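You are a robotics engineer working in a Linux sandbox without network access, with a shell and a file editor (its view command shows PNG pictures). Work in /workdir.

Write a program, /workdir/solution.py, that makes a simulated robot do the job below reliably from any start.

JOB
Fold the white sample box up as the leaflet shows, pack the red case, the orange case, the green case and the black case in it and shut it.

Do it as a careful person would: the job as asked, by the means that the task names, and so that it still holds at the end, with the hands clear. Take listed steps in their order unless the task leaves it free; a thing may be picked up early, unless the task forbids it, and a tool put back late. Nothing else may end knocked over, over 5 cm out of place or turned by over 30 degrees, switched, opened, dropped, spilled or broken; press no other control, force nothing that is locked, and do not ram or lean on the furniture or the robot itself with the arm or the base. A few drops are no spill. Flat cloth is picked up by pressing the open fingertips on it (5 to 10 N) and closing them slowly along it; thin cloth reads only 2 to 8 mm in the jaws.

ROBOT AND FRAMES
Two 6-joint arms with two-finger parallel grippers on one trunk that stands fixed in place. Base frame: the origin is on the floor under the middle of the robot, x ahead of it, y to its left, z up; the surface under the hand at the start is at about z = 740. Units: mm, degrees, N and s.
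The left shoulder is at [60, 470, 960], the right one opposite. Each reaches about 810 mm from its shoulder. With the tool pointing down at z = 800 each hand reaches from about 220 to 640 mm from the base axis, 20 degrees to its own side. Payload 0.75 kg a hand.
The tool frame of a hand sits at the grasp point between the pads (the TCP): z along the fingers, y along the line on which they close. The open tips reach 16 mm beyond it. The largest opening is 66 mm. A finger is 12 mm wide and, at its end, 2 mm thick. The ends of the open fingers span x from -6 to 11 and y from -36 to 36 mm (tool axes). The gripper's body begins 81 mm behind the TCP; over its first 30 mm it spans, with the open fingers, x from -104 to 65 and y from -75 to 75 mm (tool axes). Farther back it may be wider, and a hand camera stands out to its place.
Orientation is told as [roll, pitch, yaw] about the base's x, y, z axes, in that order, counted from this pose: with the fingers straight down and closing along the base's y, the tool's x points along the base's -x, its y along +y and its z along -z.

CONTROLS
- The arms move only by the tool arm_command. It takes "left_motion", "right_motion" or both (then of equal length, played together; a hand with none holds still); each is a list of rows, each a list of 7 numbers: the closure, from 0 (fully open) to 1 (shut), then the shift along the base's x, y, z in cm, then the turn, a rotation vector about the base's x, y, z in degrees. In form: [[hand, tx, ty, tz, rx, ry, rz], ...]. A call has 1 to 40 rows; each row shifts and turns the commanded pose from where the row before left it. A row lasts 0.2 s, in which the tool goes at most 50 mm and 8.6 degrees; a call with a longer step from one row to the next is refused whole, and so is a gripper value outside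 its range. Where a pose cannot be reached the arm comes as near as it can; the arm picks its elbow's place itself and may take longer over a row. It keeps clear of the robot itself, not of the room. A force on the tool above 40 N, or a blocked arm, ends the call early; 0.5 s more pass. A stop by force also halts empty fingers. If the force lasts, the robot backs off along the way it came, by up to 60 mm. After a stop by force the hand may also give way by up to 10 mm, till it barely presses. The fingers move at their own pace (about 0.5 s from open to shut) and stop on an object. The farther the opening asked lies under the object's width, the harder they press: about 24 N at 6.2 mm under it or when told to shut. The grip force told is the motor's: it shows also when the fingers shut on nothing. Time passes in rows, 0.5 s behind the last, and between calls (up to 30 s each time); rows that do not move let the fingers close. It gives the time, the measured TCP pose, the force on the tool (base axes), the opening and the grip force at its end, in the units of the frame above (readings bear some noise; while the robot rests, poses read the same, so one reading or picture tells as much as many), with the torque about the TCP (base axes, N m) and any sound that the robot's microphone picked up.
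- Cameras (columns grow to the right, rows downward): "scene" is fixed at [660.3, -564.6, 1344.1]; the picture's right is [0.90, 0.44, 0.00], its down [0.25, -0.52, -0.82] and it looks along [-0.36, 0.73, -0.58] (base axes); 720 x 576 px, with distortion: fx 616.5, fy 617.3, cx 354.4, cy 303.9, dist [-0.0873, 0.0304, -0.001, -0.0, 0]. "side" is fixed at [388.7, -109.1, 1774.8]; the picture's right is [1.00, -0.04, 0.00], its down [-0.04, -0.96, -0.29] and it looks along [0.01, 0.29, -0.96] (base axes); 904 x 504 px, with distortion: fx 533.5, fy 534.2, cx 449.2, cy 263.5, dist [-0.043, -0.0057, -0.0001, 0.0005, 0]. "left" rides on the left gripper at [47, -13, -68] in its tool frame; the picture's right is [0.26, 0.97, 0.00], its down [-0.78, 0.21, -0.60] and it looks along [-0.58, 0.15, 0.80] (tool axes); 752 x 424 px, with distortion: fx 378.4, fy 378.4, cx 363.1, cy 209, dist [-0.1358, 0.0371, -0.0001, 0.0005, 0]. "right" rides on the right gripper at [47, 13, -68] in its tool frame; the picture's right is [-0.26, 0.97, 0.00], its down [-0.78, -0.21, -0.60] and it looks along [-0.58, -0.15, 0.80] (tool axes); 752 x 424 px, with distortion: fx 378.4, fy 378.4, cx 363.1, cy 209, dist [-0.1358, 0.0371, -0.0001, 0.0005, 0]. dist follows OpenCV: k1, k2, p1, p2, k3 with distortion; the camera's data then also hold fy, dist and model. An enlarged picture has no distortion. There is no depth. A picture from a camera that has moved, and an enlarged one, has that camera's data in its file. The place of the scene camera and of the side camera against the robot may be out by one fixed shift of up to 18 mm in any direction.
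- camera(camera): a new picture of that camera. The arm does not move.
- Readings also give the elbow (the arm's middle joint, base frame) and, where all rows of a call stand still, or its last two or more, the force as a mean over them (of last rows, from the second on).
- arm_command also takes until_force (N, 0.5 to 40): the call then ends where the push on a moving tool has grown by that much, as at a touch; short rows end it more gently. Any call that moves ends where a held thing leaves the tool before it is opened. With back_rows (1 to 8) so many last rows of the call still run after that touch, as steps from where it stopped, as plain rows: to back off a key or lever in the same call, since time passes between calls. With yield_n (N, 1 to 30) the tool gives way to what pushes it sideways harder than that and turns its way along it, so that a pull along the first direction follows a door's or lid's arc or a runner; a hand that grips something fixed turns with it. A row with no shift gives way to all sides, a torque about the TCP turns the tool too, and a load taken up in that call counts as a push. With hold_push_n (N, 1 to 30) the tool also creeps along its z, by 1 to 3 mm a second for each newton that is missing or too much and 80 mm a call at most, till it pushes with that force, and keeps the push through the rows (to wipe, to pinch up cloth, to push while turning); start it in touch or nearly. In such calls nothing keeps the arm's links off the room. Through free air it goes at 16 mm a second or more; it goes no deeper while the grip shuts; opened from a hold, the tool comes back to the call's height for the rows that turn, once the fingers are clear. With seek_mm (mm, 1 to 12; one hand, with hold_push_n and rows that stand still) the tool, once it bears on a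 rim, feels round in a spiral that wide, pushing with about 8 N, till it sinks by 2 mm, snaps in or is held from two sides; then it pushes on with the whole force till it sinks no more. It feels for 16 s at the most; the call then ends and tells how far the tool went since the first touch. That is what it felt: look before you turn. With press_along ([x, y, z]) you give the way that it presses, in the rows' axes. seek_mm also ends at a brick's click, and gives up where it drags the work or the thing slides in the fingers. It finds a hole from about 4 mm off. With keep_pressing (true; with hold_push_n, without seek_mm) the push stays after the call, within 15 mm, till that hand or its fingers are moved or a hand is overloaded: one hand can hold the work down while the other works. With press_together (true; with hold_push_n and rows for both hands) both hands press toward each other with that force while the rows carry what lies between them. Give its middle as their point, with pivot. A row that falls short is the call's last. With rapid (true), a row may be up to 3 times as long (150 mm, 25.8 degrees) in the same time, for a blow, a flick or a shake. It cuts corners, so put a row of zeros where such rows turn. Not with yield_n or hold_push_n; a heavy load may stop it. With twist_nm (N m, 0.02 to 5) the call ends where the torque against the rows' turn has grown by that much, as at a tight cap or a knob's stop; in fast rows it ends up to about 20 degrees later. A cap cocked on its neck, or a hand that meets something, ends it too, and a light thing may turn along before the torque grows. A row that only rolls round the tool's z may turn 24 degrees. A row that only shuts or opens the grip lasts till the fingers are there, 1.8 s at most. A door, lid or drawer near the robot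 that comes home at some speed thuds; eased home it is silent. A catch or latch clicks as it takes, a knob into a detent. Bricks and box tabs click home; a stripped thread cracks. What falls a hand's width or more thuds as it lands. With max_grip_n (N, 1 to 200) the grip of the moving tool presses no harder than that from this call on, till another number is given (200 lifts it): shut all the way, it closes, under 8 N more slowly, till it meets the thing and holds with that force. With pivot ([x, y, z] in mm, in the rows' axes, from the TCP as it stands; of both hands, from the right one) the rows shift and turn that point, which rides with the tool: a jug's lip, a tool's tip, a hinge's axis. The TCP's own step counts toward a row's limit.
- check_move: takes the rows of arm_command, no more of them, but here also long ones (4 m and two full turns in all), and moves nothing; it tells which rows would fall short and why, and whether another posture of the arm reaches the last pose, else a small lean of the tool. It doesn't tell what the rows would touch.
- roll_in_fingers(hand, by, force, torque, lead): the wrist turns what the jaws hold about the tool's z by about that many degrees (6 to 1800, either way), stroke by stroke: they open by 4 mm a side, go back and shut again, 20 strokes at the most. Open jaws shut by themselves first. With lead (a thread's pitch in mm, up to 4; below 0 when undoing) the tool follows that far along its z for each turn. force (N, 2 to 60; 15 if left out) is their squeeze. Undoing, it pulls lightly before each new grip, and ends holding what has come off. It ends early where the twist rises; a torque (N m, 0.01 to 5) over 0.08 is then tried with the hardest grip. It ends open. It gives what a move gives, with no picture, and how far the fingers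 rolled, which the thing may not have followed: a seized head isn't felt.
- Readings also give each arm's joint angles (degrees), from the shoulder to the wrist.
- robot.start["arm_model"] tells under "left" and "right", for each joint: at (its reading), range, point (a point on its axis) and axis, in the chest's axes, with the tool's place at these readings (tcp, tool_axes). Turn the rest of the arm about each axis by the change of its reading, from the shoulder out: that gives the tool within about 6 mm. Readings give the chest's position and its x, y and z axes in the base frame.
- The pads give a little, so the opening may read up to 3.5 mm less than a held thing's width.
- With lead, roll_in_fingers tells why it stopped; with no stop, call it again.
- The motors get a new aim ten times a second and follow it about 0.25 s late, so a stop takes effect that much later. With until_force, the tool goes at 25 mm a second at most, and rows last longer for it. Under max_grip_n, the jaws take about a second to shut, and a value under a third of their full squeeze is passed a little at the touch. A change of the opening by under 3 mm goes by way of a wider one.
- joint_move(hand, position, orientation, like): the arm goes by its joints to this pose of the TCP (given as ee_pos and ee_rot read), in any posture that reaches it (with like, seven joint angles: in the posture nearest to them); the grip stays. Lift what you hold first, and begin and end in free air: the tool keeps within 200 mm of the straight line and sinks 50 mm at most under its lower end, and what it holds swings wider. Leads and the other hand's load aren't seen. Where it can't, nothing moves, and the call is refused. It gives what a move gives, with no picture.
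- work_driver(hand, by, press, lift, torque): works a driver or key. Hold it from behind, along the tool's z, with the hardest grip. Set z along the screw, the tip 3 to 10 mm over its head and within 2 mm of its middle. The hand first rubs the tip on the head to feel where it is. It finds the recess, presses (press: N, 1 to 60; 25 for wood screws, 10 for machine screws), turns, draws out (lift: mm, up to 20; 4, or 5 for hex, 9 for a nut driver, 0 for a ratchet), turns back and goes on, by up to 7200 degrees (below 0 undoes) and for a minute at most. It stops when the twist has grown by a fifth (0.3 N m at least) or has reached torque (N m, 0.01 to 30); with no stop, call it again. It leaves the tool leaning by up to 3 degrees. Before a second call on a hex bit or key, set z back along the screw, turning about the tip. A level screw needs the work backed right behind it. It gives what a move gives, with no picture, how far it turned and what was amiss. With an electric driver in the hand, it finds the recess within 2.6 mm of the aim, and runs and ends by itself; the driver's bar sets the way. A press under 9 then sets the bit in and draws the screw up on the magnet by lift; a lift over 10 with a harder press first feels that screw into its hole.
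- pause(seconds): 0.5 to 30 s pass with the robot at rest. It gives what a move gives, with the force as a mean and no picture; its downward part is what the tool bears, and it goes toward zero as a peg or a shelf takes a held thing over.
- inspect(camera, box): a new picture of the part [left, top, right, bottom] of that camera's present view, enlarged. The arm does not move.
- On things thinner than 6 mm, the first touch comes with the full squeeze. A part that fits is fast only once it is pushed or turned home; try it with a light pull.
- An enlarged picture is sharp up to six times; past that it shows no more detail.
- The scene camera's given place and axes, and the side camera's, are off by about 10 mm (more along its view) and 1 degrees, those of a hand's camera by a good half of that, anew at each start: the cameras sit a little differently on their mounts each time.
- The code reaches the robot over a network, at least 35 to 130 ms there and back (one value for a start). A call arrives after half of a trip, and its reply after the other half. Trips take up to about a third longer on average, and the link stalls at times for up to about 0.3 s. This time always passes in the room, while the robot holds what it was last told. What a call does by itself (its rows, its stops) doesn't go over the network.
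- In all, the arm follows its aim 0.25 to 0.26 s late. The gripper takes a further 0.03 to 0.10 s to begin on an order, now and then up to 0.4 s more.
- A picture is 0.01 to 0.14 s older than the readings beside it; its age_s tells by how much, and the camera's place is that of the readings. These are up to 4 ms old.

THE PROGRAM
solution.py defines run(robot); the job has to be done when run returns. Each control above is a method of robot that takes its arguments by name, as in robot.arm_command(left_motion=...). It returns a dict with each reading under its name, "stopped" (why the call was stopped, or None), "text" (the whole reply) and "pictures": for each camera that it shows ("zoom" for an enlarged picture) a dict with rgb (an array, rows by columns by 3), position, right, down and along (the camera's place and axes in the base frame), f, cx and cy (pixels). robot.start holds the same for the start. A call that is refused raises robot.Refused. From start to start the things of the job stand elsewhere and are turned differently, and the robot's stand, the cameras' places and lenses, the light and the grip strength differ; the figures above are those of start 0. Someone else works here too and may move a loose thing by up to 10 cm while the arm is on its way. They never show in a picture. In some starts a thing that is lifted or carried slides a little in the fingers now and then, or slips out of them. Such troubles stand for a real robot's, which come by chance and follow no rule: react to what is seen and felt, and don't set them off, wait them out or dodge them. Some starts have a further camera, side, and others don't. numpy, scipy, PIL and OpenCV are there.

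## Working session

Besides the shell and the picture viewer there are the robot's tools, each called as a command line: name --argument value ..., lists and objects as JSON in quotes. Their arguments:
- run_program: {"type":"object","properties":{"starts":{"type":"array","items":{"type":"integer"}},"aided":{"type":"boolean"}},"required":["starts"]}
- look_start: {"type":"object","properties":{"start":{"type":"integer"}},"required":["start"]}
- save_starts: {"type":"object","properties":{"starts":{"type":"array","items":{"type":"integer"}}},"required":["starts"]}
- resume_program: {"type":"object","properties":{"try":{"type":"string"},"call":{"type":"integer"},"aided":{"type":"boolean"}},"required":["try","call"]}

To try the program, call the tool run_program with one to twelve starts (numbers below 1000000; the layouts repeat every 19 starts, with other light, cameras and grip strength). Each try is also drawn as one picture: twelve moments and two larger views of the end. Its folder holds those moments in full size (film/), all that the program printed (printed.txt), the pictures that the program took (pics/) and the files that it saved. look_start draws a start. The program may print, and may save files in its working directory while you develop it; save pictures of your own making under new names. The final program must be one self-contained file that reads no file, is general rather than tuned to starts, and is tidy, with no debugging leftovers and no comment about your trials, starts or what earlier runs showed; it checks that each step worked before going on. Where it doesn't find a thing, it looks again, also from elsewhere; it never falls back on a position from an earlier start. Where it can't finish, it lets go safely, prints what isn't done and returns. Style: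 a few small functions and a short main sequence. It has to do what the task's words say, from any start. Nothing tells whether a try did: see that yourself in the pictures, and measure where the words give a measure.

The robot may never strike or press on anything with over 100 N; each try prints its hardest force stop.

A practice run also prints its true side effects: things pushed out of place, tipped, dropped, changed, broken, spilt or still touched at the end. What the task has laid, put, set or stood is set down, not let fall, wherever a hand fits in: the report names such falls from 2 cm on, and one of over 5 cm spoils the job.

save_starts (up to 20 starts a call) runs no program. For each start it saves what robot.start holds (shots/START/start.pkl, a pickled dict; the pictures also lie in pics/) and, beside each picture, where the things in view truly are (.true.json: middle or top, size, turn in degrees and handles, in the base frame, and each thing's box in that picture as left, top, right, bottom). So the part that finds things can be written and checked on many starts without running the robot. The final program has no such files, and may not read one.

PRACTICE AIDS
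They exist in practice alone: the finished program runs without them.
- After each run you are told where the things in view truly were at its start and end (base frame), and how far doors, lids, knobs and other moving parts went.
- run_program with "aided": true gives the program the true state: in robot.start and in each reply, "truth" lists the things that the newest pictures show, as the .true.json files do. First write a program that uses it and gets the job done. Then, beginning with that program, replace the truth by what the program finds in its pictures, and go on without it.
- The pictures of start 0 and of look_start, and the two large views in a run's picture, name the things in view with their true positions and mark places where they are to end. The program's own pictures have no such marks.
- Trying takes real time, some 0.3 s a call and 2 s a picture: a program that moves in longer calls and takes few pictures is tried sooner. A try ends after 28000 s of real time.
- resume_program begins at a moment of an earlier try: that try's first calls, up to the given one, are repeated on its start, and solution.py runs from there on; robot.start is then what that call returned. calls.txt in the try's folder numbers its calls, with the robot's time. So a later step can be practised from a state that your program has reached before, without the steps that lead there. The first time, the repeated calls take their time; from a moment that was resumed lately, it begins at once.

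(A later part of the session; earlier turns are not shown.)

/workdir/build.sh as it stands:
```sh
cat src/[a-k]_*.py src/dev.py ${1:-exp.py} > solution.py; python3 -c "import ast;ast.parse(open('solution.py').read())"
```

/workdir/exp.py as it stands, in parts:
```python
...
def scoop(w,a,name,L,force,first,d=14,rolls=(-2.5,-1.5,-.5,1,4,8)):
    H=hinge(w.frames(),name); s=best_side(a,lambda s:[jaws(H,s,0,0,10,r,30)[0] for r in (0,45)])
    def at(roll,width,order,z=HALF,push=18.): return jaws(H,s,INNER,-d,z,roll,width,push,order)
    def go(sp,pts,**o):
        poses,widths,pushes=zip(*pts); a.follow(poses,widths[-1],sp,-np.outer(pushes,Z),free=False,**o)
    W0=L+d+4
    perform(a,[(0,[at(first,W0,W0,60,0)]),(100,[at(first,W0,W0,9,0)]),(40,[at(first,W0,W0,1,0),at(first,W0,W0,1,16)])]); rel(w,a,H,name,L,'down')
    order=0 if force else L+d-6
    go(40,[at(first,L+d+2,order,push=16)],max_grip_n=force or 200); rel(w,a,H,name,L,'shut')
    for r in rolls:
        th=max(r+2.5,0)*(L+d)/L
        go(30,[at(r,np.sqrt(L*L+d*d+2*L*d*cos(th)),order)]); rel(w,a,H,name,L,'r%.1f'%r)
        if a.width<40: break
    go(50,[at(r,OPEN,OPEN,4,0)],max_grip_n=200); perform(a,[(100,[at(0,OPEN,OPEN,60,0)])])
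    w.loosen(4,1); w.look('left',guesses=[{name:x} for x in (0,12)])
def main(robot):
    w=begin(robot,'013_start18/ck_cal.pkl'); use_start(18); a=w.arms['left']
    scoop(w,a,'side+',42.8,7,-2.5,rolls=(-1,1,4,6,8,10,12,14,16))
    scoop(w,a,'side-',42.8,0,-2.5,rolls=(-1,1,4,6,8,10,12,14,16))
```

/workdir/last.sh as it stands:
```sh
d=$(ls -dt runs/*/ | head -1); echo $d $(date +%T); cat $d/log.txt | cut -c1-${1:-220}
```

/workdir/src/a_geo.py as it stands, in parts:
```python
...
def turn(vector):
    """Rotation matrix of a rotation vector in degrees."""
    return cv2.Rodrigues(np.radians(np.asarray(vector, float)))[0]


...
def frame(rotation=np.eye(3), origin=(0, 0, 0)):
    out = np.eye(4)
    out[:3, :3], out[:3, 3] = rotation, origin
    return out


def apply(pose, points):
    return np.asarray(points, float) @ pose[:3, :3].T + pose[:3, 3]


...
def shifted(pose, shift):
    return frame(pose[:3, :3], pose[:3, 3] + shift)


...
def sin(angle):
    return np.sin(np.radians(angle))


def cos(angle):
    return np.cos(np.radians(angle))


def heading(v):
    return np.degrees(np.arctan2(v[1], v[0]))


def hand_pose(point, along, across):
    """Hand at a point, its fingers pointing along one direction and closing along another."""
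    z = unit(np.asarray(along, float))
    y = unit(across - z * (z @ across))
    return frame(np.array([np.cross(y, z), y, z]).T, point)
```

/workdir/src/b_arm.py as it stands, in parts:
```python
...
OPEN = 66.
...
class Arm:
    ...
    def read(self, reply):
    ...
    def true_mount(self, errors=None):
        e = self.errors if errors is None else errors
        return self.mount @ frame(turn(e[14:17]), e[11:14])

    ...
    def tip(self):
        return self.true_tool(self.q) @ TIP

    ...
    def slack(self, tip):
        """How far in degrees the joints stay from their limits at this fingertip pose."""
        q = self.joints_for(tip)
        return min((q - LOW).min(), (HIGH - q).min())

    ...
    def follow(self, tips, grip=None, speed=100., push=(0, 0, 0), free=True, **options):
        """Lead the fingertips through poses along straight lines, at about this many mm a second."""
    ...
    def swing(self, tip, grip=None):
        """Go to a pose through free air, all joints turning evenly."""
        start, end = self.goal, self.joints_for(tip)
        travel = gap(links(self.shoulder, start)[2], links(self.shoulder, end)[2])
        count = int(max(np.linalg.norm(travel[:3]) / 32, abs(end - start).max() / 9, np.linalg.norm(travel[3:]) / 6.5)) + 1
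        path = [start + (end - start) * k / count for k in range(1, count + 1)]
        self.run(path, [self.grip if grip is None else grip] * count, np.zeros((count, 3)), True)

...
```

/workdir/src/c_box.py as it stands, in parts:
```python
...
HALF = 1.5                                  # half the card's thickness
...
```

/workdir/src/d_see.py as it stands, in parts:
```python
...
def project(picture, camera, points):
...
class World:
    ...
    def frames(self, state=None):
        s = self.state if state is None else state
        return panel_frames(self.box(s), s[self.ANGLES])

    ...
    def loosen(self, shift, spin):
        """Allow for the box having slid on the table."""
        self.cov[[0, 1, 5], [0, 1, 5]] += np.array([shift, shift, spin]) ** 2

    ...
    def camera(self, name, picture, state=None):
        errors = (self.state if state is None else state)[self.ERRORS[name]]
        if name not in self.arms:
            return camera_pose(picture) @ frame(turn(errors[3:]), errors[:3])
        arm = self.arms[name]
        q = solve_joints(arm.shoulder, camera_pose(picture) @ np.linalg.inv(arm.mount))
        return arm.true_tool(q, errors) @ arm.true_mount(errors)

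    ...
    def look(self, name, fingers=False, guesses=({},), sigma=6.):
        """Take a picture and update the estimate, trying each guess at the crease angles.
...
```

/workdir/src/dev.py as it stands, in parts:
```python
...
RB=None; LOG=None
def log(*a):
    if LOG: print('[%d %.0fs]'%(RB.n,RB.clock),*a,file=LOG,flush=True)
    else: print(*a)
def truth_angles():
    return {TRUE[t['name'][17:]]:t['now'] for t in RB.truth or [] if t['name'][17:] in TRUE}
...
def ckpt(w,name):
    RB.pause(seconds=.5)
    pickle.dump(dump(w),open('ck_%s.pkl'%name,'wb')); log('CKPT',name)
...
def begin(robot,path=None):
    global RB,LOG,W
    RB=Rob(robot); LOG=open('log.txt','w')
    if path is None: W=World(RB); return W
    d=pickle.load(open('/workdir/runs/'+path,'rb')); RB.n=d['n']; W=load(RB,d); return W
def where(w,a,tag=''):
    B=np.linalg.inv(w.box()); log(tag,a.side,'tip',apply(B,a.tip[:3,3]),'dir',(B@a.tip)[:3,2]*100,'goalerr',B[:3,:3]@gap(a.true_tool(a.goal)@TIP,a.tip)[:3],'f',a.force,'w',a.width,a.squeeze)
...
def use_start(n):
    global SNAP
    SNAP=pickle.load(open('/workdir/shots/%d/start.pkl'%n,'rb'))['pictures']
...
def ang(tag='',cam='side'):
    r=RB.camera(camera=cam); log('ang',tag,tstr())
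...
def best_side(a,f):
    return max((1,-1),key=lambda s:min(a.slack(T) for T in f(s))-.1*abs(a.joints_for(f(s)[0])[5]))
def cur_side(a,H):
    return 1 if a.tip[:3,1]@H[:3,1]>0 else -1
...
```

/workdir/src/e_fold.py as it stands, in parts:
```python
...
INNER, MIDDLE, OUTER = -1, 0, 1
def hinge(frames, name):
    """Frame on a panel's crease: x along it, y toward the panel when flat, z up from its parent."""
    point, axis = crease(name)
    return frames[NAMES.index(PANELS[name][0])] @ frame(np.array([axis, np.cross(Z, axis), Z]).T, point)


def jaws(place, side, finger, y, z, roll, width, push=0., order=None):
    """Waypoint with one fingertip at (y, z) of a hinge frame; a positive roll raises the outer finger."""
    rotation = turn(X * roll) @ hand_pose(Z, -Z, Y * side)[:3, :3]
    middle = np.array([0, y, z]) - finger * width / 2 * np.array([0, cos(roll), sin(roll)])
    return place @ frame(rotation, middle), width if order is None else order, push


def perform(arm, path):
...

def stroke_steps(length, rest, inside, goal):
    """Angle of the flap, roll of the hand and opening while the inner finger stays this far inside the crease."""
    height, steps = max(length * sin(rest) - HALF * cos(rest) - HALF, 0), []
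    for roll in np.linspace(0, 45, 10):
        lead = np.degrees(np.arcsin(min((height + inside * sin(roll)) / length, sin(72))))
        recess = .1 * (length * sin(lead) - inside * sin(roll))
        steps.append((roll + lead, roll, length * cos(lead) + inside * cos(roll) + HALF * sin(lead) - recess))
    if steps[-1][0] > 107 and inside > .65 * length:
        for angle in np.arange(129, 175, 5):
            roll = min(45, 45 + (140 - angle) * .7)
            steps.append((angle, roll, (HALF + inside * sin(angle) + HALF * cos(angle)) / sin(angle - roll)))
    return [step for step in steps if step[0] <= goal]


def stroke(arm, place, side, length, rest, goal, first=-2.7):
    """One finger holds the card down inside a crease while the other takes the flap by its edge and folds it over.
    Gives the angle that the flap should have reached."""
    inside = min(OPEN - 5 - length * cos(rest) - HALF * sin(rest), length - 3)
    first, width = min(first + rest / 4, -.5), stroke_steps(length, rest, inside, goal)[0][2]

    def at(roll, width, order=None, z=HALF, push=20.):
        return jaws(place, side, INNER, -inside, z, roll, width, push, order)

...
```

resume_program --try "013_start18" --call 8 --aided true

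```text
start 18: the program ran to its end; ended at 47 s after 48 calls; force stops 0; side effects: none; picture: runs/039_start18/film.png
truly, at the start (base frame, mm): white sample box middle [404.0, 214.0, 741.0], turned 31.0 degrees; case middle [617.0, 96.0, 748.0], turned -80.0 degrees; white sample box inside top [403.0, 216.0, 743.0], turned 31.0 degrees; case middle [542.0, -77.0, 748.0], turned 33.0 degrees; case middle [657.0, -128.0, 748.0], turned 2.0 degrees; case middle [413.0, -58.0, 748.0], turned -4.0 degrees; white sample box left side middle [311.0, 158.0, 741.0], turned to 0.0 degrees (shut 90.0, open 0.0); white sample box front wall middle [451.0, 137.0, 741.0], turned to -0.0 degrees (shut 90.0, open 0.0); white sample box left front ear middle [360.0, 79.0, 741.0], turned to -0.0 degrees (shut 90.0, open 0.0); white sample box wall top middle [464.0, 116.0, 741.0], turned to -0.0 degrees (shut 90.0, open 0.0); white sample box back wall middle [356.0, 292.0, 741.0], turned to -0.0 degrees (shut 90.0, open 0.0); white sample box left back ear middle [265.0, 235.0, 741.0], turned to 0.0 degrees (shut 90.0, open 0.0); white sample box inner wall middle [477.0, 95.0, 741.0], turned to 0.0 degrees (shut 90.0, open 0.0); white sample box right side middle [496.0, 271.0, 741.0], turned to 0.0 degrees (shut 90.0, open 0.0); white sample box right front ear middle [544.0, 191.0, 741.0], turned to -0.0 degrees (shut 90.0, open 0.0); white sample box right back ear middle [449.0, 347.0, 741.0], turned to 0.0 degrees (shut 90.0, open 0.0)
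truly, at the end (base frame, mm): white sample box middle [399.0, 215.0, 741.0], turned 31.0 degrees; case middle [617.0, 96.0, 748.0], turned -80.0 degrees; white sample box inside top [399.0, 216.0, 743.0], turned 31.0 degrees; case middle [542.0, -77.0, 748.0], turned 33.0 degrees; case middle [657.0, -128.0, 748.0], turned 2.0 degrees; case middle [413.0, -58.0, 748.0], turned -4.0 degrees; white sample box left side middle [306.0, 160.0, 742.0], turned to 2.5 degrees (shut 90.0, open 0.0); white sample box left front ear middle [354.0, 80.0, 743.0], turned to 0.2 degrees (shut 90.0, open 0.0); white sample box left back ear middle [261.0, 237.0, 743.0], turned to 0.2 degrees (shut 90.0, open 0.0); white sample box front wall middle [446.0, 137.0, 742.0], turned to 0.2 degrees (shut 90.0, open 0.0); white sample box back wall middle [353.0, 293.0, 742.0], turned to 0.1 degrees (shut 90.0, open 0.0); white sample box wall top middle [459.0, 116.0, 742.0], turned to -0.0 degrees (shut 90.0, open 0.0); white sample box inner wall middle [471.0, 95.0, 742.0], turned to -0.0 degrees (shut 90.0, open 0.0); white sample box left lid wing middle [224.0, 319.0, 742.0], turned to 0.3 degrees (shut 90.0, open 0.0); white sample box lid middle [309.0, 367.0, 742.0], turned to -0.1 degrees (shut 90.0, open 0.0); white sample box right side middle [492.0, 270.0, 742.0], turned to 0.4 degrees (shut 90.0, open 0.0)
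truly, parts that move: white sample box left side turns from 90 (shut) to 0 (open) degrees: 0 at the start, 0 to 18 on the way, 2.5 at the end; white sample box front wall turns from 90 (shut) to 0 (open) degrees: -0 at the start, -0 to 0.2 on the way, 0.2 at the end; white sample box left front ear turns from 90 (shut) to 0 (open) degrees: -0 at the start, -0 to 0.2 on the way, 0.2 at the end; white sample box wall top turns from 90 (shut) to 0 (open) degrees: -0 at the start, -0 to -0 on the way, -0 at the end; white sample box back wall turns from 90 (shut) to 0 (open) degrees: -0 at the start, -0 to 0.2 on the way, 0.1 at the end; white sample box left back ear turns from 90 (shut) to 0 (open) degrees: 0 at the start, 0 to 0.2 on the way, 0.2 at the end; white sample box inner wall turns from 90 (shut) to 0 (open) degrees: 0 at the start, 0 to 0 on the way, -0 at the end; white sample box right side turns from 90 (shut) to 0 (open) degrees: 0 at the start, 0 to 13.4 on the way, 0.4 at the end
```

```bash
cd /workdir && sh last.sh
```

```text
runs/039_start18/ 19:12:52
[12 18s] down th 0.0 roll -2.1 A [-10.    1.3] B [50.7 -0.9] B over corner 0.6 w 60.8 0.0 f [ 4.8  4.7 14.6]
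[14 19s] shut th 0.1 roll -2.5 A [-9.6  1.2] B [42.7 -1. ] B over corner 0.4 w 52.3 7.8 f [ 8.2  5.4 18.2]
[16 20s] r-1.0 th 2.5 roll -0.6 A [-9.7  1.1] B [42.3  0.6] B over corner 0.2 w 52.0 6.4 f [ 6.6  8.1 20.1]
[18 21s] r1.0 th 4.8 roll 1.3 A [-9.5  1.1] B [42.5  2.3] B over corner 0.2 w 52.1 7.2 f [ 9.1  8.8 19.2]
[20 22s] r4.0 th 8.5 roll 4.3 A [-9.7  1.2] B [42.1  5. ] B over corner 0.2 w 51.9 6.4 f [ 8.6  7.9 18.5]
[22 23s] r6.0 th 11.1 roll 6.5 A [-9.3  1.3] B [42.   7.1] B over corner 0.4 w 51.6 6.0 f [ 7.4  8.7 19. ]
[24 24s] r8.0 th 13.4 roll 8.3 A [-9.5  1.3] B [41.3  8.7] B over corner 0.3 w 51.3 5.6 f [ 9.3  9.7 19.9]
[26 26s] r10.0 th 0.1 roll 10.1 A [-8.1  1.5] B [27.6  7.8] B over corner 9.3 w 36.2 0.7 f [ 1.6 -1.  16.5]
[29 28s] look left 0.89/147 [399.5 213.8  31.7] s+=1 | T(400 213 741 y32 t0) 
[33 34s] down th 0.0 roll -2.8 A [-12.6   1. ] B [47.9 -2. ] B over corner -0.5 w 60.6 0.0 f [-8.9 -1.4 19.9]
[35 35s] shut th 0.0 roll -2.9 A [-9.4  0.9] B [44.  -1.9] B over corner -0.4 w 53.5 9.2 f [-0.   3.2 16.5]
[37 36s] r-1.0 th 2.4 roll -1.1 A [-9.4  1. ] B [44.  0.] B over corner -0.3 w 53.5 8.2 f [-9.4  3.3 15. ]
[39 37s] r1.0 th 4.4 roll 0.5 A [-9.7  0.9] B [43.7  1.4] B over corner -0.4 w 53.4 7.5 f [ 0.2  4.9 17.6]
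[41 38s] r4.0 th 8.4 roll 3.7 A [-10.2   1.1] B [43.   4.5] B over corner -0.3 w 53.3 8.0 f [-0.3  3.3 16.6]
[43 39s] r6.0 th 10.8 roll 5.6 A [-10.5   1.2] B [42.6  6.4] B over corner -0.2 w 53.3 8.0 f [ 0.3  4.1 17.4]
[45 40s] r8.0 th 13.2 roll 7.6 A [-10.1   1.1] B [41.9  8. ] B over corner -0.3 w 52.5 7.0 f [ 2.   4.3 17. ]
[47 41s] r10.0 th 15.6 roll 9.4 A [-10.4   1.4] B [41.7 10. ] B over corner -0.1 w 52.8 6.7 f [ 5.   6.  14.7]
[49 42s] r12.0 th 18.0 roll 11.3 A [-10.3   1.3] B [41.  11.6] B over corner -0.2 w 52.3 5.9 f [ 6.   4.9 17.8]
[51 43s] r14.0 th 2.3 roll 13.4 A [-10.2   1.3] B [38.3 12.8] B over corner 12.6 w 49.9 0.0 f [ 7.2  4.  17.5]
[53 44s] r16.0 th 2.3 roll 15.6 A [-10.2   1.3] B [37.3 14.6] B over corner 14.4 w 49.4 0.0 f [ 5.8  7.  17.3]
[56 47s] look left 0.94/195 [399.6 217.   30.5] s+=2 s-=2 | T(399 215 741 y31 t0) s-=2
```

```bash
cd /workdir && python3 - <<'E'
s=open('exp.py').read()
s=s.replace("push=18.","push=22.").replace("at(first,W0,W0,1,16)","at(first,W0,W0,1,20)").replace("order,push=16)","order,push=20)").replace("L+d-6","L+d-8.5")
s=s[:s.index("    scoop(w,a,'side+'")]+"""    scoop(w,a,'side+',42.8,15,-2.3,rolls=(0,6,12,18,24,30,37,45))
    scoop(w,a,'side-',42.8,0,-2.3,rolls=(0,6,12,18,24,30,37,45))
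"""
open('exp.py','w').write(s)
E
sh build.sh
```

```text
(no output)
```

resume_program --try "013_start18" --call 8 --aided true

```text
start 18: the program ran to its end; ended at 46 s after 38 calls; force stops 1, the hardest at 44 N; side effects: none; picture: runs/040_start18/film.png
truly, at the start (base frame, mm): white sample box middle [404.0, 214.0, 741.0], turned 31.0 degrees; case middle [617.0, 96.0, 748.0], turned -80.0 degrees; white sample box inside top [403.0, 216.0, 743.0], turned 31.0 degrees; case middle [542.0, -77.0, 748.0], turned 33.0 degrees; case middle [657.0, -128.0, 748.0], turned 2.0 degrees; case middle [413.0, -58.0, 748.0], turned -4.0 degrees; white sample box left side middle [311.0, 158.0, 741.0], turned to 0.0 degrees (shut 90.0, open 0.0); white sample box front wall middle [451.0, 137.0, 741.0], turned to -0.0 degrees (shut 90.0, open 0.0); white sample box left front ear middle [360.0, 79.0, 741.0], turned to -0.0 degrees (shut 90.0, open 0.0); white sample box wall top middle [464.0, 116.0, 741.0], turned to -0.0 degrees (shut 90.0, open 0.0); white sample box back wall middle [356.0, 292.0, 741.0], turned to -0.0 degrees (shut 90.0, open 0.0); white sample box left back ear middle [265.0, 235.0, 741.0], turned to 0.0 degrees (shut 90.0, open 0.0); white sample box inner wall middle [477.0, 95.0, 741.0], turned to 0.0 degrees (shut 90.0, open 0.0); white sample box right side middle [496.0, 271.0, 741.0], turned to 0.0 degrees (shut 90.0, open 0.0); white sample box right front ear middle [544.0, 191.0, 741.0], turned to -0.0 degrees (shut 90.0, open 0.0); white sample box right back ear middle [449.0, 347.0, 741.0], turned to 0.0 degrees (shut 90.0, open 0.0)
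truly, at the end (base frame, mm): white sample box middle [399.0, 216.0, 742.0], turned 31.0 degrees; case middle [617.0, 96.0, 748.0], turned -80.0 degrees; white sample box inside top [398.0, 217.0, 743.0], turned 31.0 degrees; case middle [542.0, -77.0, 748.0], turned 33.0 degrees; case middle [657.0, -128.0, 748.0], turned 2.0 degrees; case middle [413.0, -58.0, 748.0], turned -4.0 degrees; white sample box left side middle [306.0, 160.0, 744.0], turned to 6.1 degrees (shut 90.0, open 0.0); white sample box left front ear middle [353.0, 81.0, 744.0], turned to 0.3 degrees (shut 90.0, open 0.0); white sample box left back ear middle [260.0, 238.0, 744.0], turned to 0.4 degrees (shut 90.0, open 0.0); white sample box front wall middle [445.0, 138.0, 742.0], turned to 0.5 degrees (shut 90.0, open 0.0); white sample box back wall middle [352.0, 294.0, 742.0], turned to 0.1 degrees (shut 90.0, open 0.0); white sample box wall top middle [458.0, 116.0, 742.0], turned to -0.0 degrees (shut 90.0, open 0.0); white sample box inner wall middle [470.0, 95.0, 742.0], turned to -0.0 degrees (shut 90.0, open 0.0); white sample box left lid wing middle [223.0, 319.0, 742.0], turned to 0.0 degrees (shut 90.0, open 0.0); white sample box right side middle [492.0, 271.0, 742.0], turned to 0.5 degrees (shut 90.0, open 0.0); white sample box lid middle [309.0, 367.0, 742.0], turned to -0.1 degrees (shut 90.0, open 0.0)
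truly, parts that move: white sample box left side turns from 90 (shut) to 0 (open) degrees: 0 at the start, 0 to 24.7 on the way, 6.1 at the end; white sample box front wall turns from 90 (shut) to 0 (open) degrees: -0 at the start, -0 to 0.5 on the way, 0.5 at the end; white sample box left front ear turns from 90 (shut) to 0 (open) degrees: -0 at the start, -0 to 0.3 on the way, 0.3 at the end; white sample box wall top turns from 90 (shut) to 0 (open) degrees: -0 at the start, -0 to -0 on the way, -0 at the end; white sample box back wall turns from 90 (shut) to 0 (open) degrees: -0 at the start, -0 to 0.2 on the way, 0.1 at the end; white sample box left back ear turns from 90 (shut) to 0 (open) degrees: 0 at the start, 0 to 0.4 on the way, 0.4 at the end; white sample box inner wall turns from 90 (shut) to 0 (open) degrees: 0 at the start, 0 to 0 on the way, -0 at the end; white sample box right side turns from 90 (shut) to 0 (open) degrees: 0 at the start, 0 to 10.8 on the way, 0.5 at the end
```

```bash
cd /workdir && sh last.sh
```

```text
runs/040_start18/ 19:15:20
[12 19s] down th 0.1 roll -1.7 A [-9.3  1.1] B [51.5 -0.7] B over corner 0.8 w 60.8 0.0 f [-1.4  1.5 19.4]
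[14 20s] shut th 0.2 roll -2.2 A [-8.1  1.2] B [43.4 -0.8] B over corner 0.6 w 51.5 14.1 f [ 2.4  1.5 21.3]
[16 20s] r0.0 th 3.5 roll 0.5 A [-8.2  1.1] B [43.   1.6] B over corner 0.5 w 51.2 12.8 f [ 7.5  9.1 21.1]
[18 22s] r6.0 th 10.8 roll 6.5 A [-8.1  1.1] B [42.7  6.9] B over corner 0.4 w 51.1 12.9 f [10.5  9.9 20.4]
[20 24s] r12.0 th 0.2 roll 12.1 A [-4.1  1.4] B [23.   7.2] B over corner 8.5 w 27.7 0.8 f [ 8.5  2.3 10.6]
[23 26s] look left 0.87/150 [400.  213.9  31.9] s+=2 | T(400 214 741 y32 t0) 
[27 32s] down th 0.1 roll -2.6 A [-13.2   0.6] B [47.6 -2.2] B over corner -0.7 w 60.9 0.1 f [-8.7 -0.4 21.8]
[29 33s] shut th 1.0 roll -2.3 A [-11.2   0.6] B [41.8 -1.5] B over corner -0.8 w 53.1 15.2 f [-12.7   1.8  19.2]
[31 34s] r0.0 th 3.6 roll -0.3 A [-11.    0.8] B [41.6  0.5] B over corner -0.6 w 52.6 14.9 f [-0.1  1.4 17.4]
[33 36s] r6.0 th 10.7 roll 5.6 A [-10.3   0.7] B [40.9  5.8] B over corner -0.7 w 51.4 9.9 f [ 1.9  2.5 20.4]
[35 37s] r12.0 th 17.9 roll 11.5 A [-10.   1.] B [39.9 11.2] B over corner -0.5 w 51.0 8.5 f [ 6.   5.8 18.6]
[37 38s] r18.0 th 24.7 roll 17.2 A [-10.    0.9] B [37.8 15.7] B over corner -0.8 w 50.1 7.0 f [ 6.5  7.2 18.6]
[39 40s] r24.0 th 6.1 roll 23.3 A [-9.7  1.4] B [33.1 19.9] B over corner 16.8 w 46.7 0.0 f [ 5.8  7.7 17.1]
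[41 41s] r30.0 th 6.1 roll 29.1 A [-9.9  1.3] B [30.3 23.6] B over corner 20.6 w 46.0 0.1 f [ 6.   7.1 18.9]
[43 43s] r37.0 th 6.1 roll 35.9 A [-9.9  1.6] B [27.2 28.4] B over corner 25.3 w 45.8 0.1 f [ 6.8  7.9 20.6]
[45 45s] r45.0 th 6.1 roll 44.1 A [-10.2   1.5] B [22.2 32.9] B over corner 29.9 w 45.1 0.1 f [10.1 11.  23.7]
[46 46s]    !! stopped in row 2 (left hand): the force on the tool passed its limit at 44 N (the readings are from after the stop); the commanded pose is now the measured one
[46 46s] ine 739, in run
    try: main(robot)
         ~~~~^^^^^^^
  File "solution.py", line 799, in main
    scoop(w,a,'side-',42.8,0,-2.3,rolls=(0,6,12,18,24,30,37,45))
    ~~~~~^^^^^^^^^^^^^^^^^^^^^^^^^^^^^^^^^^^^^^^^^^^^^^^^^^^^^^^
  File "solution.py", line 794, in scoop
    go(50,[at(r,OPEN,OPEN,4,0)],max_grip_n=200); perform(a,[(100,[at(0,OPEN,OPEN,60,0)])])
    ~~^^^^^^^^^^^^^^^^^^^^^^^^^^^^^^^^^^^^^^^^^
  File "solution.py", line 785, in go
    poses,widths,pushes=zip(*pts); a.follow(poses,widths[-1],sp,-np.outer(pushes,Z),free=False,**o)
                                   ~~~~~~~~^^^^^^^^^^^^^^^^^^^^^^^^^^^^^^^^^^^^^^^^^^^^^^^^^^^^^^^^
  File "solution.py", line 249, in follow
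    self.run(path, grips, pushes, free and not np.any(pushes), **options)
    ~~~~~~~~^^^^^^^^^^^^^^^^^^^^^^^^^^^^^^^^^^^^^^^^^^^^^^^^^^^^^^^^^^^^^
  File "solution.py", line 256, in run
    row = self.send(rows, **options)
  File "solution.py", line 231, in send
    raise Failed(f'the {self.side} arm was {stop}')
<run_path>.Failed: the left arm was stopped in row 2 (left hand): the force on the tool passed its limit at 44 N (the readings are from after the stop); the commanded pose is now the measured one
```

```bash
cd /workdir && python3 - <<'E'
s=open('src/e_fold.py').read()
i=s.index("def stroke(arm")
s=s[:i]+'''def stroke(arm, place, side, length, rest, goal, first=-2.3):
    """One finger holds the card down inside a crease while the other takes the flap by its edge and folds it over.
    Gives the angle that the flap should have reached."""
    inside = min(OPEN - 4 - length * cos(rest) - HALF * sin(rest), length - 3)
    first, width = min(first + rest / 4, -.5), stroke_steps(length, rest, inside, goal)[0][2]

    def at(roll, width, order=None, z=HALF, push=21.):
        return jaws(place, side, INNER, -inside, z, roll, width, push, order)

    perform(arm, [(0, [at(first, OPEN, z=60, push=0)]), (100, [at(first, OPEN, z=9, push=0)]),
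                  (40, [at(first, OPEN, z=1, push=0), at(first, OPEN, z=1)])])
    if rest < 35:
        for extra in (6.5, 10, 13.5):
            perform(arm, [(40, [at(first, width + 4 - extra / 2, width - extra)])])
            if arm.squeeze > (9 if rest < 12 else 4):
                break
        where(W,arm,'closed')
        held = apply(np.linalg.inv(place), arm.tip[:3, 3])[1] - arm.width / 2
        inside -= width - arm.width + 1
        place = place @ frame(origin=Y * (held + inside))
    steps = stroke_steps(length, rest, inside, goal)
    preload = np.interp([angle - roll for angle, roll, _ in steps], [12, 22, 35, 60], [6, 5.5, 4, 2])
    points = [at(roll, width, min(width - load, arm.grip)) for (_, roll, width), load in zip(steps, preload)]
    perform(arm, [(60, points)])
    where(W,arm,'peak'); ang('planned %.0f d=%.0f'%(steps[-1][0],inside))
    angle, roll, width = steps[-1]
    perform(arm, [(50, [at(roll, width, width + 4, z=3, push=0)] + [at(roll, w, z=3, push=0) for w in np.arange(OPEN, width + 8, -8)[::-1]]),
                  (100, [at(min(roll, 25), OPEN, z=60, push=0)])])
    return angle
'''
open('src/e_fold.py','w').write(s)
E
cat > exp.py <<'E'
def fold(w,a,name,L,want,goal=150,n=7,x=0):
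    for k in range(n):
        rest=w.angle(name)
        if rest>want: break
        H=hinge(w.frames(),name)@frame(origin=X*x); s=best_side(a,lambda s:[jaws(H,s,0,0,10,r,30)[0] for r in (0,45)]) if k==0 else cur_side(a,H)
        log(name,s,[round(a.slack(jaws(H,s,0,0,10,r,30)[0])) for r in (0,45)])
        try: reach=stroke(a,H,s,L,rest,goal)
        except Failed as e: log(e); reach=goal; a.follow([shifted(a.tip,Z*50)],OPEN,free=False)
        w.loosen(4,1); g=max(.56*(reach-10),reach-65); w.look('left',guesses=[{name:x} for x in np.linspace(rest,g+5,int((g+5-rest)/12)+2)])
def main(robot):
    w=begin(robot,'013_start18/ck_cal.pkl'); use_start(18); a=w.arms['left']
    fold(w,a,'side+',42.8,15,n=2); fold(w,a,'side-',42.8,15,n=2)
    fold(w,a,'inner',40.4,15,n=2); fold(w,a,'wing+',34.6,15,n=2,x=-10)
    ckpt(w,'a')
E
sh build.sh
```

```text
(no output)
```

resume_program --try "013_start18" --call 8 --aided true

```text
start 18: the program ran to its end; ended at 144 s after 73 calls; force stops 1, the hardest at 40 N; side effects: none; picture: runs/041_start18/film.png
truly, at the start (base frame, mm): white sample box middle [404.0, 214.0, 741.0], turned 31.0 degrees; case middle [617.0, 96.0, 748.0], turned -80.0 degrees; white sample box inside top [403.0, 216.0, 743.0], turned 31.0 degrees; case middle [542.0, -77.0, 748.0], turned 33.0 degrees; case middle [657.0, -128.0, 748.0], turned 2.0 degrees; case middle [413.0, -58.0, 748.0], turned -4.0 degrees; white sample box left side middle [311.0, 158.0, 741.0], turned to 0.0 degrees (shut 90.0, open 0.0); white sample box front wall middle [451.0, 137.0, 741.0], turned to -0.0 degrees (shut 90.0, open 0.0); white sample box left front ear middle [360.0, 79.0, 741.0], turned to -0.0 degrees (shut 90.0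, open 0.0); white sample box wall top middle [464.0, 116.0, 741.0], turned to -0.0 degrees (shut 90.0, open 0.0); white sample box back wall middle [356.0, 292.0, 741.0], turned to -0.0 degrees (shut 90.0, open 0.0); white sample box left back ear middle [265.0, 235.0, 741.0], turned to 0.0 degrees (shut 90.0, open 0.0); white sample box inner wall middle [477.0, 95.0, 741.0], turned to 0.0 degrees (shut 90.0, open 0.0); white sample box right side middle [496.0, 271.0, 741.0], turned to 0.0 degrees (shut 90.0, open 0.0); white sample box right front ear middle [544.0, 191.0, 741.0], turned to -0.0 degrees (shut 90.0, open 0.0); white sample box right back ear middle [449.0, 347.0, 741.0], turned to 0.0 degrees (shut 90.0, open 0.0)
truly, at the end (base frame, mm): white sample box middle [385.0, 228.0, 742.0], turned 31.0 degrees; case middle [617.0, 96.0, 748.0], turned -80.0 degrees; white sample box inside top [384.0, 229.0, 743.0], turned 31.0 degrees; case middle [542.0, -77.0, 748.0], turned 33.0 degrees; case middle [657.0, -128.0, 748.0], turned 2.0 degrees; case middle [413.0, -58.0, 748.0], turned -4.0 degrees; white sample box right lid wing middle [379.0, 432.0, 742.0], turned to 0.4 degrees (shut 90.0, open 0.0); white sample box right back ear middle [432.0, 360.0, 744.0], turned to 0.3 degrees (shut 90.0, open 0.0); white sample box lid middle [296.0, 380.0, 741.0], turned to 0.1 degrees (shut 90.0, open 0.0); white sample box lid flap middle [254.0, 449.0, 742.0], turned to 0.2 degrees (shut 90.0, open 0.0); white sample box back wall middle [339.0, 306.0, 742.0], turned to -0.1 degrees (shut 90.0, open 0.0); white sample box right side middle [478.0, 283.0, 744.0], turned to 6.0 degrees (shut 90.0, open 0.0); white sample box left lid wing middle [210.0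, 332.0, 742.0], turned to 0.3 degrees (shut 90.0, open 0.0); white sample box left back ear middle [247.0, 251.0, 744.0], turned to 0.2 degrees (shut 90.0, open 0.0); box leaflet middle [628.0, 419.0, 873.0], turned -51.0 degrees; white sample box left side middle [292.0, 173.0, 744.0], turned to 6.1 degrees (shut 90.0, open 0.0)
truly, parts that move: white sample box left side turns from 90 (shut) to 0 (open) degrees: 0 at the start, 0 to 6.1 on the way, 6.1 at the end; white sample box front wall turns from 90 (shut) to 0 (open) degrees: -0 at the start, -0.2 to 0.4 on the way, -0 at the end; white sample box left front ear turns from 90 (shut) to 0 (open) degrees: -0 at the start, -0 to 0.5 on the way, 0.3 at the end; white sample box wall top turns from 90 (shut) to 0 (open) degrees: -0 at the start, -0 to 4.3 on the way, 4.3 at the end; white sample box back wall turns from 90 (shut) to 0 (open) degrees: -0 at the start, -0.3 to 0.2 on the way, -0.1 at the end; white sample box left back ear turns from 90 (shut) to 0 (open) degrees: 0 at the start, 0 to 0.3 on the way, 0.2 at the end; white sample box inner wall turns from 90 (shut) to 0 (open) degrees: 0 at the start, -1.3 to 0 on the way, -0.7 at the end; white sample box right side turns from 90 (shut) to 0 (open) degrees: 0 at the start, 0 to 6 on the way, 6 at the end
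```

```bash
cd /workdir && sh last.sh
```

```text
runs/041_start18/ 19:21:32
[8 0s] side+ 1 [27, 26]
[13 26s] closed left tip [101.8  -1.6   0.3] dir [  -2.5    0.1 -100. ] goalerr [ 4.  -1.6  0. ] f [ 8.5  1.1 19.2] w 56.2 11.5
[14 30s] peak left tip [89.6 -1.3 17.3] dir [ 69.7   0.7 -71.7] goalerr [-2.1 -1.2 -2.2] f [ 1.7 -0.5 20.1] w 43.5 0.1
[15 30s] ang planned 57 d=12 T(406 215 741 y32 t0) 
[18 33s] look left 0.91/130 [405.4 216.5  32. ]  | T(406 215 741 y32 t0) 
[18 33s] side+ 1 [27, 26]
[22 41s] closed left tip [101.   -2.9   0.1] dir [ -3.2  -0.8 -99.9] goalerr [ 2.4 -2.9 -0.2] f [ 1.3  1.7 15.5] w 60.2 15.0
[23 45s] peak left tip [90.9 -1.1 18.2] dir [ 69.8   0.8 -71.6] goalerr [ 1.1 -1.1 -2.1] f [ 7.4  0.3 16.4] w 46.0 0.0
[24 45s] ang planned 61 d=16 T(402 214 741 y31 t0) s+=6
[27 48s] look left 0.91/130 [400.2 215.3  31.6] s+=6 | T(401 214 741 y31 t0) s+=6
[27 48s] side- -1 [33, 21]
[31 56s] closed left tip [-99.6   0.1  -0.3] dir [  4.6   0.5 -99.9] goalerr [-1.   0.1 -0.5] f [ 0.2 -6.9 23. ] w 60.7 15.2
[32 61s] peak left tip [-87.4   1.5  18. ] dir [-69.1   0.5 -72.3] goalerr [ 0.8  1.6 -2.4] f [-13.4   1.9  23.3] w 46.2 0.1
[33 61s] ang planned 61 d=17 T(398 211 741 y31 t0) s+=6
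[36 64s] look left 0.88/175 [400.2 212.5  31.3] s+=6 s-=1 | T(400 211 741 y31 t0) s+=6
[36 64s] side- -1 [33, 21]
[40 71s] closed left tip [-99.1   0.6  -1.5] dir [  4.2  -0.  -99.9] goalerr [-0.4  0.6 -1.9] f [-2.4 -2.8 19.3] w 60.9 16.2
[41 76s] peak left tip [-87.7   4.1  17.1] dir [-69.1   0.7 -72.3] goalerr [-0.1  4.1 -3.4] f [-10.7   0.1  19.7] w 45.6 0.0
[42 76s] ang planned 61 d=17 T(398 212 741 y30 t0) s+=6 s-=6
[45 79s] look left 0.92/166 [399.  214.3  30.6] s+=6 s-=7 | T(399 212 741 y31 t0) s+=6 s-=6
[45 79s] inner -1 [16, 11]
[49 89s] closed left tip [   0.1 -129.9   -0.9] dir [ -0.2   3.7 -99.9] goalerr [ 0.1 -1.3 -1.1] f [ 18.7 -15.8  17.9] w 59.3 11.5
[50 93s] peak left tip [  -0.  -114.    16.6] dir [  0.3 -69.2 -72.2] goalerr [-0.   4.4 -3. ] f [ 0.5 -5.  19. ] w 46.4 0.0
[51 93s] ang planned 63 d=18 T(398 218 742 y30 t0) s+=6 s-=6 rim=4 in=-1
[54 96s] look left 0.90/153 [398. 222.  30.] s+=6 s-=7 in=4 | T(397 220 742 y30 t0) s+=6 s-=6 rim=4 in=-1
[54 96s] inner -1 [17, 12]
[58 104s] closed left tip [   0.7 -128.3   -0. ] dir [   0.9    2.3 -100. ] goalerr [ 0.7  0.3 -0.8] f [ 14.7 -13.4  22.5] w 62.1 18.7
[59 109s] peak left tip [   0.6 -112.6   17.8] dir [ -0.2 -69.4 -72. ] goalerr [ 0.6  3.3 -2.3] f [ 3.4 -7.2 17.1] w 49.2 0.1
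[60 109s] ang planned 66 d=21 T(391 228 742 y30 t0) s+=6 s-=6 rim=4
[63 112s] look left 0.87/140 [390.9 233.1  30. ] s+=6 s-=7 in=5 | T(389 231 742 y30 t0) s+=6 s-=6 rim=4
[63 112s] wing+ 1 [23, 21]
[67 121s]    !! stopped in row 1 (left hand): the force on the tool passed its limit at 40 N (the readings are from after the stop); the commanded pose is now the measured one
[67 121s] the left arm was stopped in row 1 (left hand): the force on the tool passed its limit at 40 N (the readings are from after the stop); the commanded pose is now the measured one
[69 122s] look left 0.89/197 [389.  231.8  30.6] s+=6 s-=7 in=5 w+=2 | T(389 231 742 y30 t0) s+=6 s-=6
[69 122s] wing+ 1 [22, 20]
[75 133s] closed left tip [ 87.5 186.1   0.4] dir [  -2.1   -0.6 -100. ] goalerr [ 3.5  0.1 -0.2] f [14.8  0.9 16.9] w 49.6 2.7
[76 137s] peak left tip [ 79.  188.8  14. ] dir [ 70.5   0.8 -70.9] goalerr [ 0.9  2.8 -2.9] f [ 7.3  0.7 14.5] w 36.7 0.0
[77 137s] ang planned 62 d=14 T(385 228 742 y31 t0) s+=6 s-=6
[80 140s] look left 0.88/238 [385.6 228.9  31.3] s+=6 s-=7 in=5 w+=1 | T(385 228 742 y31 t0) s+=6 s-=6
[81 144s] CKPT a
```

```bash
cd /workdir && python3 - <<'E'
s=open('src/e_fold.py').read()
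i=s.index("def jaws(")
j=s.index("def stroke_steps")
s=s[:i]+'''def jaws(place, side, finger, y, z, roll, width, push=0., order=None, shove=0.):
    """Waypoint with one fingertip at (y, z) of a hinge frame; a positive roll raises the outer finger."""
    rotation = turn(X * roll) @ hand_pose(Z, -Z, Y * side)[:3, :3]
    middle = np.array([0, y, z]) - finger * width / 2 * np.array([0, cos(roll), sin(roll)])
    return place @ frame(rotation, middle), width if order is None else order, -push * Z - shove * place[:3, 1]


def perform(arm, path):
    for speed, points in path:
        poses, widths, pushes = zip(*points)
        if speed:
            arm.follow(poses, widths, speed, pushes, free=speed >= 100)
        else:
            arm.swing(poses[0], widths[0])


'''+s[j:]
i=s.index("def stroke(arm")
s=s[:i]+'''def stroke(arm, place, side, length, rest, goal, first=-2.3):
    """One finger holds the card down inside a crease while the other takes the flap by its edge and folds it over.
    Gives the angle that the flap should have reached."""
    inside = min(OPEN - 4 - length * cos(rest) - HALF * sin(rest), length - 3)
    first, width = min(first + rest / 4, -.5), stroke_steps(length, rest, inside, goal)[0][2]

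    def at(roll, width, order=None, z=HALF, push=18., drag=0.):
        return jaws(place, side, INNER, -inside - drag, z, roll, width, push, order, min(2 * drag, 6))

    perform(arm, [(0, [at(first, OPEN, z=60, push=0)]), (100, [at(first, OPEN, z=9, push=0)]),
                  (40, [at(first, OPEN, z=1, push=0), at(first, OPEN, z=1)])])
    if rest < 35:
        for extra in (5, 8.5, 12):
            perform(arm, [(40, [at(first, width + 4 - extra / 2, width - extra)])])
            if arm.squeeze > 4:
                break
        where(W,arm,'closed')
        held = apply(np.linalg.inv(place), arm.tip[:3, 3])[1] - arm.width / 2
        inside -= width - arm.width - .3
        place = place @ frame(origin=Y * (held + inside))
    steps = stroke_steps(length, rest, inside, goal)
    lead = [angle - roll for angle, roll, _ in steps]
    preload = np.interp(lead, [30, 60], [4, 2])
    drags = (3 + np.cumsum(np.interp(lead, [15, 35], [1, 0]))) * (rest < 25)
    points = [at(roll, width, min(width - load, arm.grip), drag=drag) for (_, roll, width), load, drag in zip(steps, preload, drags)]
    perform(arm, [(60, [at(first, steps[0][2], arm.grip, drag=drags[0] * .8)] + points)])
    where(W,arm,'peak'); ang('planned %.0f d=%.0f'%(steps[-1][0],inside))
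    angle, roll, width = steps[-1]
    inside += drags[-1]
    perform(arm, [(50, [at(roll, width, width + 4, z=3, push=0)] + [at(roll, w, z=3, push=0) for w in np.arange(OPEN, width + 8, -8)[::-1]]),
                  (100, [at(min(roll, 25), OPEN, z=60, push=0)])])
    return angle
'''
open('src/e_fold.py','w').write(s)
E
sh build.sh
```

```text
(no output)
```

resume_program --try "013_start18" --call 8 --aided true

```text
start 18: the program ran to its end; ended at 128 s after 66 calls; force stops 0; side effects: none; picture: runs/042_start18/film.png
truly, at the start (base frame, mm): white sample box middle [404.0, 214.0, 741.0], turned 31.0 degrees; case middle [617.0, 96.0, 748.0], turned -80.0 degrees; white sample box inside top [403.0, 216.0, 743.0], turned 31.0 degrees; case middle [542.0, -77.0, 748.0], turned 33.0 degrees; case middle [657.0, -128.0, 748.0], turned 2.0 degrees; case middle [413.0, -58.0, 748.0], turned -4.0 degrees; white sample box left side middle [311.0, 158.0, 741.0], turned to 0.0 degrees (shut 90.0, open 0.0); white sample box front wall middle [451.0, 137.0, 741.0], turned to -0.0 degrees (shut 90.0, open 0.0); white sample box left front ear middle [360.0, 79.0, 741.0], turned to -0.0 degrees (shut 90.0, open 0.0); white sample box wall top middle [464.0, 116.0, 741.0], turned to -0.0 degrees (shut 90.0, open 0.0); white sample box back wall middle [356.0, 292.0, 741.0], turned to -0.0 degrees (shut 90.0, open 0.0); white sample box left back ear middle [265.0, 235.0, 741.0], turned to 0.0 degrees (shut 90.0, open 0.0); white sample box inner wall middle [477.0, 95.0, 741.0], turned to 0.0 degrees (shut 90.0, open 0.0); white sample box right side middle [496.0, 271.0, 741.0], turned to 0.0 degrees (shut 90.0, open 0.0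); white sample box right front ear middle [544.0, 191.0, 741.0], turned to -0.0 degrees (shut 90.0, open 0.0); white sample box right back ear middle [449.0, 347.0, 741.0], turned to 0.0 degrees (shut 90.0, open 0.0)
truly, at the end (base frame, mm): white sample box middle [397.0, 220.0, 742.0], turned 32.0 degrees; case middle [617.0, 96.0, 748.0], turned -80.0 degrees; white sample box inside top [396.0, 222.0, 743.0], turned 32.0 degrees; case middle [542.0, -77.0, 748.0], turned 33.0 degrees; case middle [657.0, -128.0, 748.0], turned 2.0 degrees; case middle [413.0, -58.0, 748.0], turned -4.0 degrees; white sample box right lid wing middle [384.0, 424.0, 742.0], turned to 1.1 degrees (shut 90.0, open 0.0); white sample box lid middle [303.0, 369.0, 741.0], turned to 0.1 degrees (shut 90.0, open 0.0); white sample box right back ear middle [440.0, 354.0, 745.0], turned to 0.4 degrees (shut 90.0, open 0.0); white sample box lid flap middle [260.0, 438.0, 742.0], turned to 0.2 degrees (shut 90.0, open 0.0); white sample box back wall middle [349.0, 297.0, 742.0], turned to -0.1 degrees (shut 90.0, open 0.0); white sample box left lid wing middle [219.0, 319.0, 742.0], turned to 0.9 degrees (shut 90.0, open 0.0); white sample box right side middle [488.0, 278.0, 745.0], turned to 8.9 degrees (shut 90.0, open 0.0); white sample box left back ear middle [260.0, 240.0, 752.0], turned to 0.2 degrees (shut 90.0, open 0.0); box leaflet middle [628.0, 419.0, 873.0], turned -51.0 degrees; white sample box left side middle [308.0, 164.0, 752.0], turned to 29.4 degrees (shut 90.0, open 0.0)
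truly, parts that move: white sample box left side turns from 90 (shut) to 0 (open) degrees: 0 at the start, 0 to 65.6 on the way, 29.4 at the end; white sample box front wall turns from 90 (shut) to 0 (open) degrees: -0 at the start, -0.2 to 0.5 on the way, -0 at the end; white sample box left front ear turns from 90 (shut) to 0 (open) degrees: -0 at the start, -0 to 0.2 on the way, 0.2 at the end; white sample box wall top turns from 90 (shut) to 0 (open) degrees: -0 at the start, -0 to 13.8 on the way, 13.8 at the end; white sample box back wall turns from 90 (shut) to 0 (open) degrees: -0 at the start, -0.3 to 0.1 on the way, -0.1 at the end; white sample box left back ear turns from 90 (shut) to 0 (open) degrees: 0 at the start, 0 to 0.4 on the way, 0.2 at the end; white sample box inner wall turns from 90 (shut) to 0 (open) degrees: 0 at the start, -0.1 to 0.2 on the way, -0.1 at the end; white sample box right side turns from 90 (shut) to 0 (open) degrees: 0 at the start, 0 to 8.9 on the way, 8.9 at the end
```

```bash
cd /workdir && sh last.sh
```

```text
runs/042_start18/ 19:26:26
[8 0s] side+ 1 [27, 26]
[13 21s] closed left tip [101.9  -1.2   0.1] dir [ -3.4  -0.  -99.9] goalerr [ 3.7 -1.2 -0.1] f [ 1.8  2.8 16.6] w 56.4 7.9
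[14 25s] peak left tip [76.9 -3.2 18.6] dir [ 69.9   0.3 -71.6] goalerr [-2.1 -3.2 -1.3] f [ 9.5  2.2 18.6] w 47.3 0.0
[15 25s] ang planned 58 d=14 T(396 204 741 y32 t0) 
[18 28s] look left 0.91/132 [396.5 206.4  32.5]  | T(397 205 741 y32 t0) 
[18 28s] side+ 1 [28, 26]
[22 35s] closed left tip [101.9  -0.7  -0.1] dir [ -4.   -0.3 -99.9] goalerr [ 2.9 -0.7 -0.4] f [ 9.2  0.8 19.6] w 59.5 8.7
[23 40s] peak left tip [74.7 -2.1 20. ] dir [ 70.1   0.7 -71.3] goalerr [-3.4 -2.1 -0.4] f [10.3 -0.2 20.2] w 51.3 0.0
[24 40s] ang planned 61 d=17 T(387 194 741 y34 t0) s+=9
[27 43s] look left 0.91/134 [387.9 197.1  33.9] s+=9 | T(388 195 741 y34 t0) s+=9
[27 43s] side- -1 [34, 21]
[31 51s] closed left tip [-100.1   -0.6   -0.5] dir [  4.7  -0.2 -99.9] goalerr [-1.1 -0.6 -0.7] f [-2.7 -4.7 19.3] w 60.4 8.7
[32 55s] peak left tip [-70.5   1.9  18.1] dir [-68.8   0.1 -72.6] goalerr [ 5.6  1.9 -2.4] f [-18.    1.4  21.9] w 47.3 0.1
[33 55s] ang planned 62 d=18 T(400 204 741 y33 t0) s+=9 s-=5
[36 58s] look left 0.88/164 [404.  205.   33.2] s+=8 s-=4 | T(404 204 742 y33 t0) s+=9 s-=5
[36 58s] side- -1 [35, 20]
[40 66s] closed left tip [-97.8   0.2  -0.8] dir [   3.1    0.1 -100. ] goalerr [ 1.2  0.2 -1.5] f [ 1.  -4.3 19.1] w 62.4 15.1
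[41 70s] peak left tip [-70.4   3.6  19.6] dir [-69.1   0.1 -72.3] goalerr [ 3.1  3.6 -1.4] f [-18.3   1.1  22.2] w 51.5 0.1
[42 70s] ang planned 64 d=20 T(416 214 741 y32 t0) s+=9 s-=66
[45 73s] look left 0.92/165 [417.7 215.9  32.3] s+=8 s-=29 | T(418 214 741 y32 t0) s+=9 s-=30
[45 73s] inner -1 [13, 10]
[49 82s] closed left tip [  -0.2 -128.6   -0.3] dir [  0.7   4.5 -99.9] goalerr [-0.2  0.3 -0.6] f [-0.3  0.7 18.2] w 62.0 14.9
[50 87s]    !! stopped in row 20 (left hand): the held thing left the tool; the commanded pose is now the measured one
[51 88s] peak left tip [   1.8 -101.5   17.8] dir [  0.8 -68.9 -72.5] goalerr [ 1.8  2.8 -2.6] f [-2.1 -4.2 23.5] w 48.0 0.0
[52 88s] ang planned 68 d=22 T(409 233 741 y32 t0) s+=9 s-=30 rim=14
[55 90s] look left 0.23/154 [417.3 218.9  32.3] s+=9 s-=29 in=23 | T(408 235 742 y31 t0) s+=9 s-=30 rim=14
[55 90s] wing+ 1 [25, 27]
[59 100s] closed left tip [ 86.8 187.9  -0.7] dir [  -2.7    0.2 -100. ] goalerr [ 0.7  1.9 -0.9] f [ 9.5  7.1 24.7] w 64.6 23.7
[60 106s] peak left tip [ 61.3 186.   18.9] dir [ 72.    1.6 -69.4] goalerr [-1.4 -0.  -0.1] f [ 4.5  8.4 30.5] w 47.7 0.0
[61 106s] ang planned 83 d=30 T(401 226 742 y32 t0) s+=9 s-=30 w+=1 w-=1
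[64 108s] look left 0.89/241 [401.4 228.   32.7] s+=9 s-=29 in=37 w+=1 | T(400 227 742 y32 t0) s+=9 s-=30 w+=1 w-=1
[64 108s] wing+ 1 [23, 22]
[68 117s] closed left tip [ 87.  187.1  -0.2] dir [  -2.9    0.1 -100. ] goalerr [ 0.8  1.1 -0.5] f [-0.6  7.8 26. ] w 61.4 15.5
[69 122s] peak left tip [ 63.6 183.4  19.9] dir [ 72.2   1.1 -69.2] goalerr [ 0.2 -2.6  1.1] f [ 5.6  6.2 24.3] w 47.9 0.0
[70 122s] ang planned 79 d=27 T(397 220 742 y32 t0) s+=9 s-=29 w+=1 w-=1
[73 125s] look left 0.88/239 [399.  221.6  33. ] s+=9 s-=29 in=37 w+=1 | T(397 220 742 y32 t0) s+=9 s-=29 w+=1 w-=1
[74 128s] CKPT a
```

```bash
cd /workdir && cat > exp.py <<'E'
def rel(w,a,H,name,L,tag,s):
    pic=SNAP['left']; u=project(pic,a.true_mount(),np.array([2.7,s*a.width/2,16.5]))
    z=RB.inspect(camera='left',box=[int(u[0]-45),int(u[1]-45),int(u[0]+45),int(u[1]+35)])['pictures']['zoom']; os.makedirs('dbg',exist_ok=True); cv2.imwrite('dbg/%03d_z.jpg'%RB.n,z['rgb'][...,::-1])
    RB.camera(camera='side'); th=truth_angles().get(name,np.nan); T=np.linalg.inv(H)@a.tip; u=T[:3,1]*np.sign(T[1,1])
    A,B=T[:3,3]-u*a.width/2,T[:3,3]+u*a.width/2
    log(tag,'th %.1f roll %.1f A'%(th,heading(u[1:])),A,'B',B[1:],'over %.1f'%(B[2]-(L*sin(th)-1.5*cos(th))),'w',a.width,a.squeeze,'f',H[:3,:3].T@a.force,'tq',H[:3,:3].T@np.array(a.reply['left_torque'])*100)
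    return th
def scoop(w,a,name,L,first,d=14,rolls=(-2.5,-1.5,-.5,1,4,8)):
    H=hinge(w.frames(),name); s=best_side(a,lambda s:[jaws(H,s,0,0,10,r,30)[0] for r in (0,45)])
    def at(roll,width,order,z=HALF,push=20.): return jaws(H,s,INNER,-d,z,roll,width,push,order)
    W0=L+d+4
    perform(a,[(0,[at(first,W0,W0,60,0)]),(100,[at(first,W0,W0,9,0)]),(40,[at(first,W0,W0,1,0),at(first,W0,W0,1)])]); rel(w,a,H,name,L,'down',s)
    order=L+d-7
    perform(a,[(40,[at(first,L+d+2,order)])]); rel(w,a,H,name,L,'shut',s); last=0
    for r in rolls:
        th=max(r+2.5,0)*(L+d)/L
        perform(a,[(30,[at(r,np.sqrt(L*L+d*d+2*L*d*cos(th)),order)])]); th=rel(w,a,H,name,L,'r%.1f'%r,s)
        if th<last: break
        last=th
    perform(a,[(50,[at(r,a.width,OPEN,4,0)]),(100,[at(0,OPEN,OPEN,60,0)])])
    w.loosen(4,1); w.look('left',guesses=[{name:x} for x in (0,12)])
def main(robot):
    w=begin(robot,'013_start18/ck_cal.pkl'); use_start(18); a=w.arms['left']
    scoop(w,a,'side+',42.8,-2.3,rolls=(0,4,7,9,11,13,15,18,21,25))
E
sh build.sh
```

```text
(no output)
```

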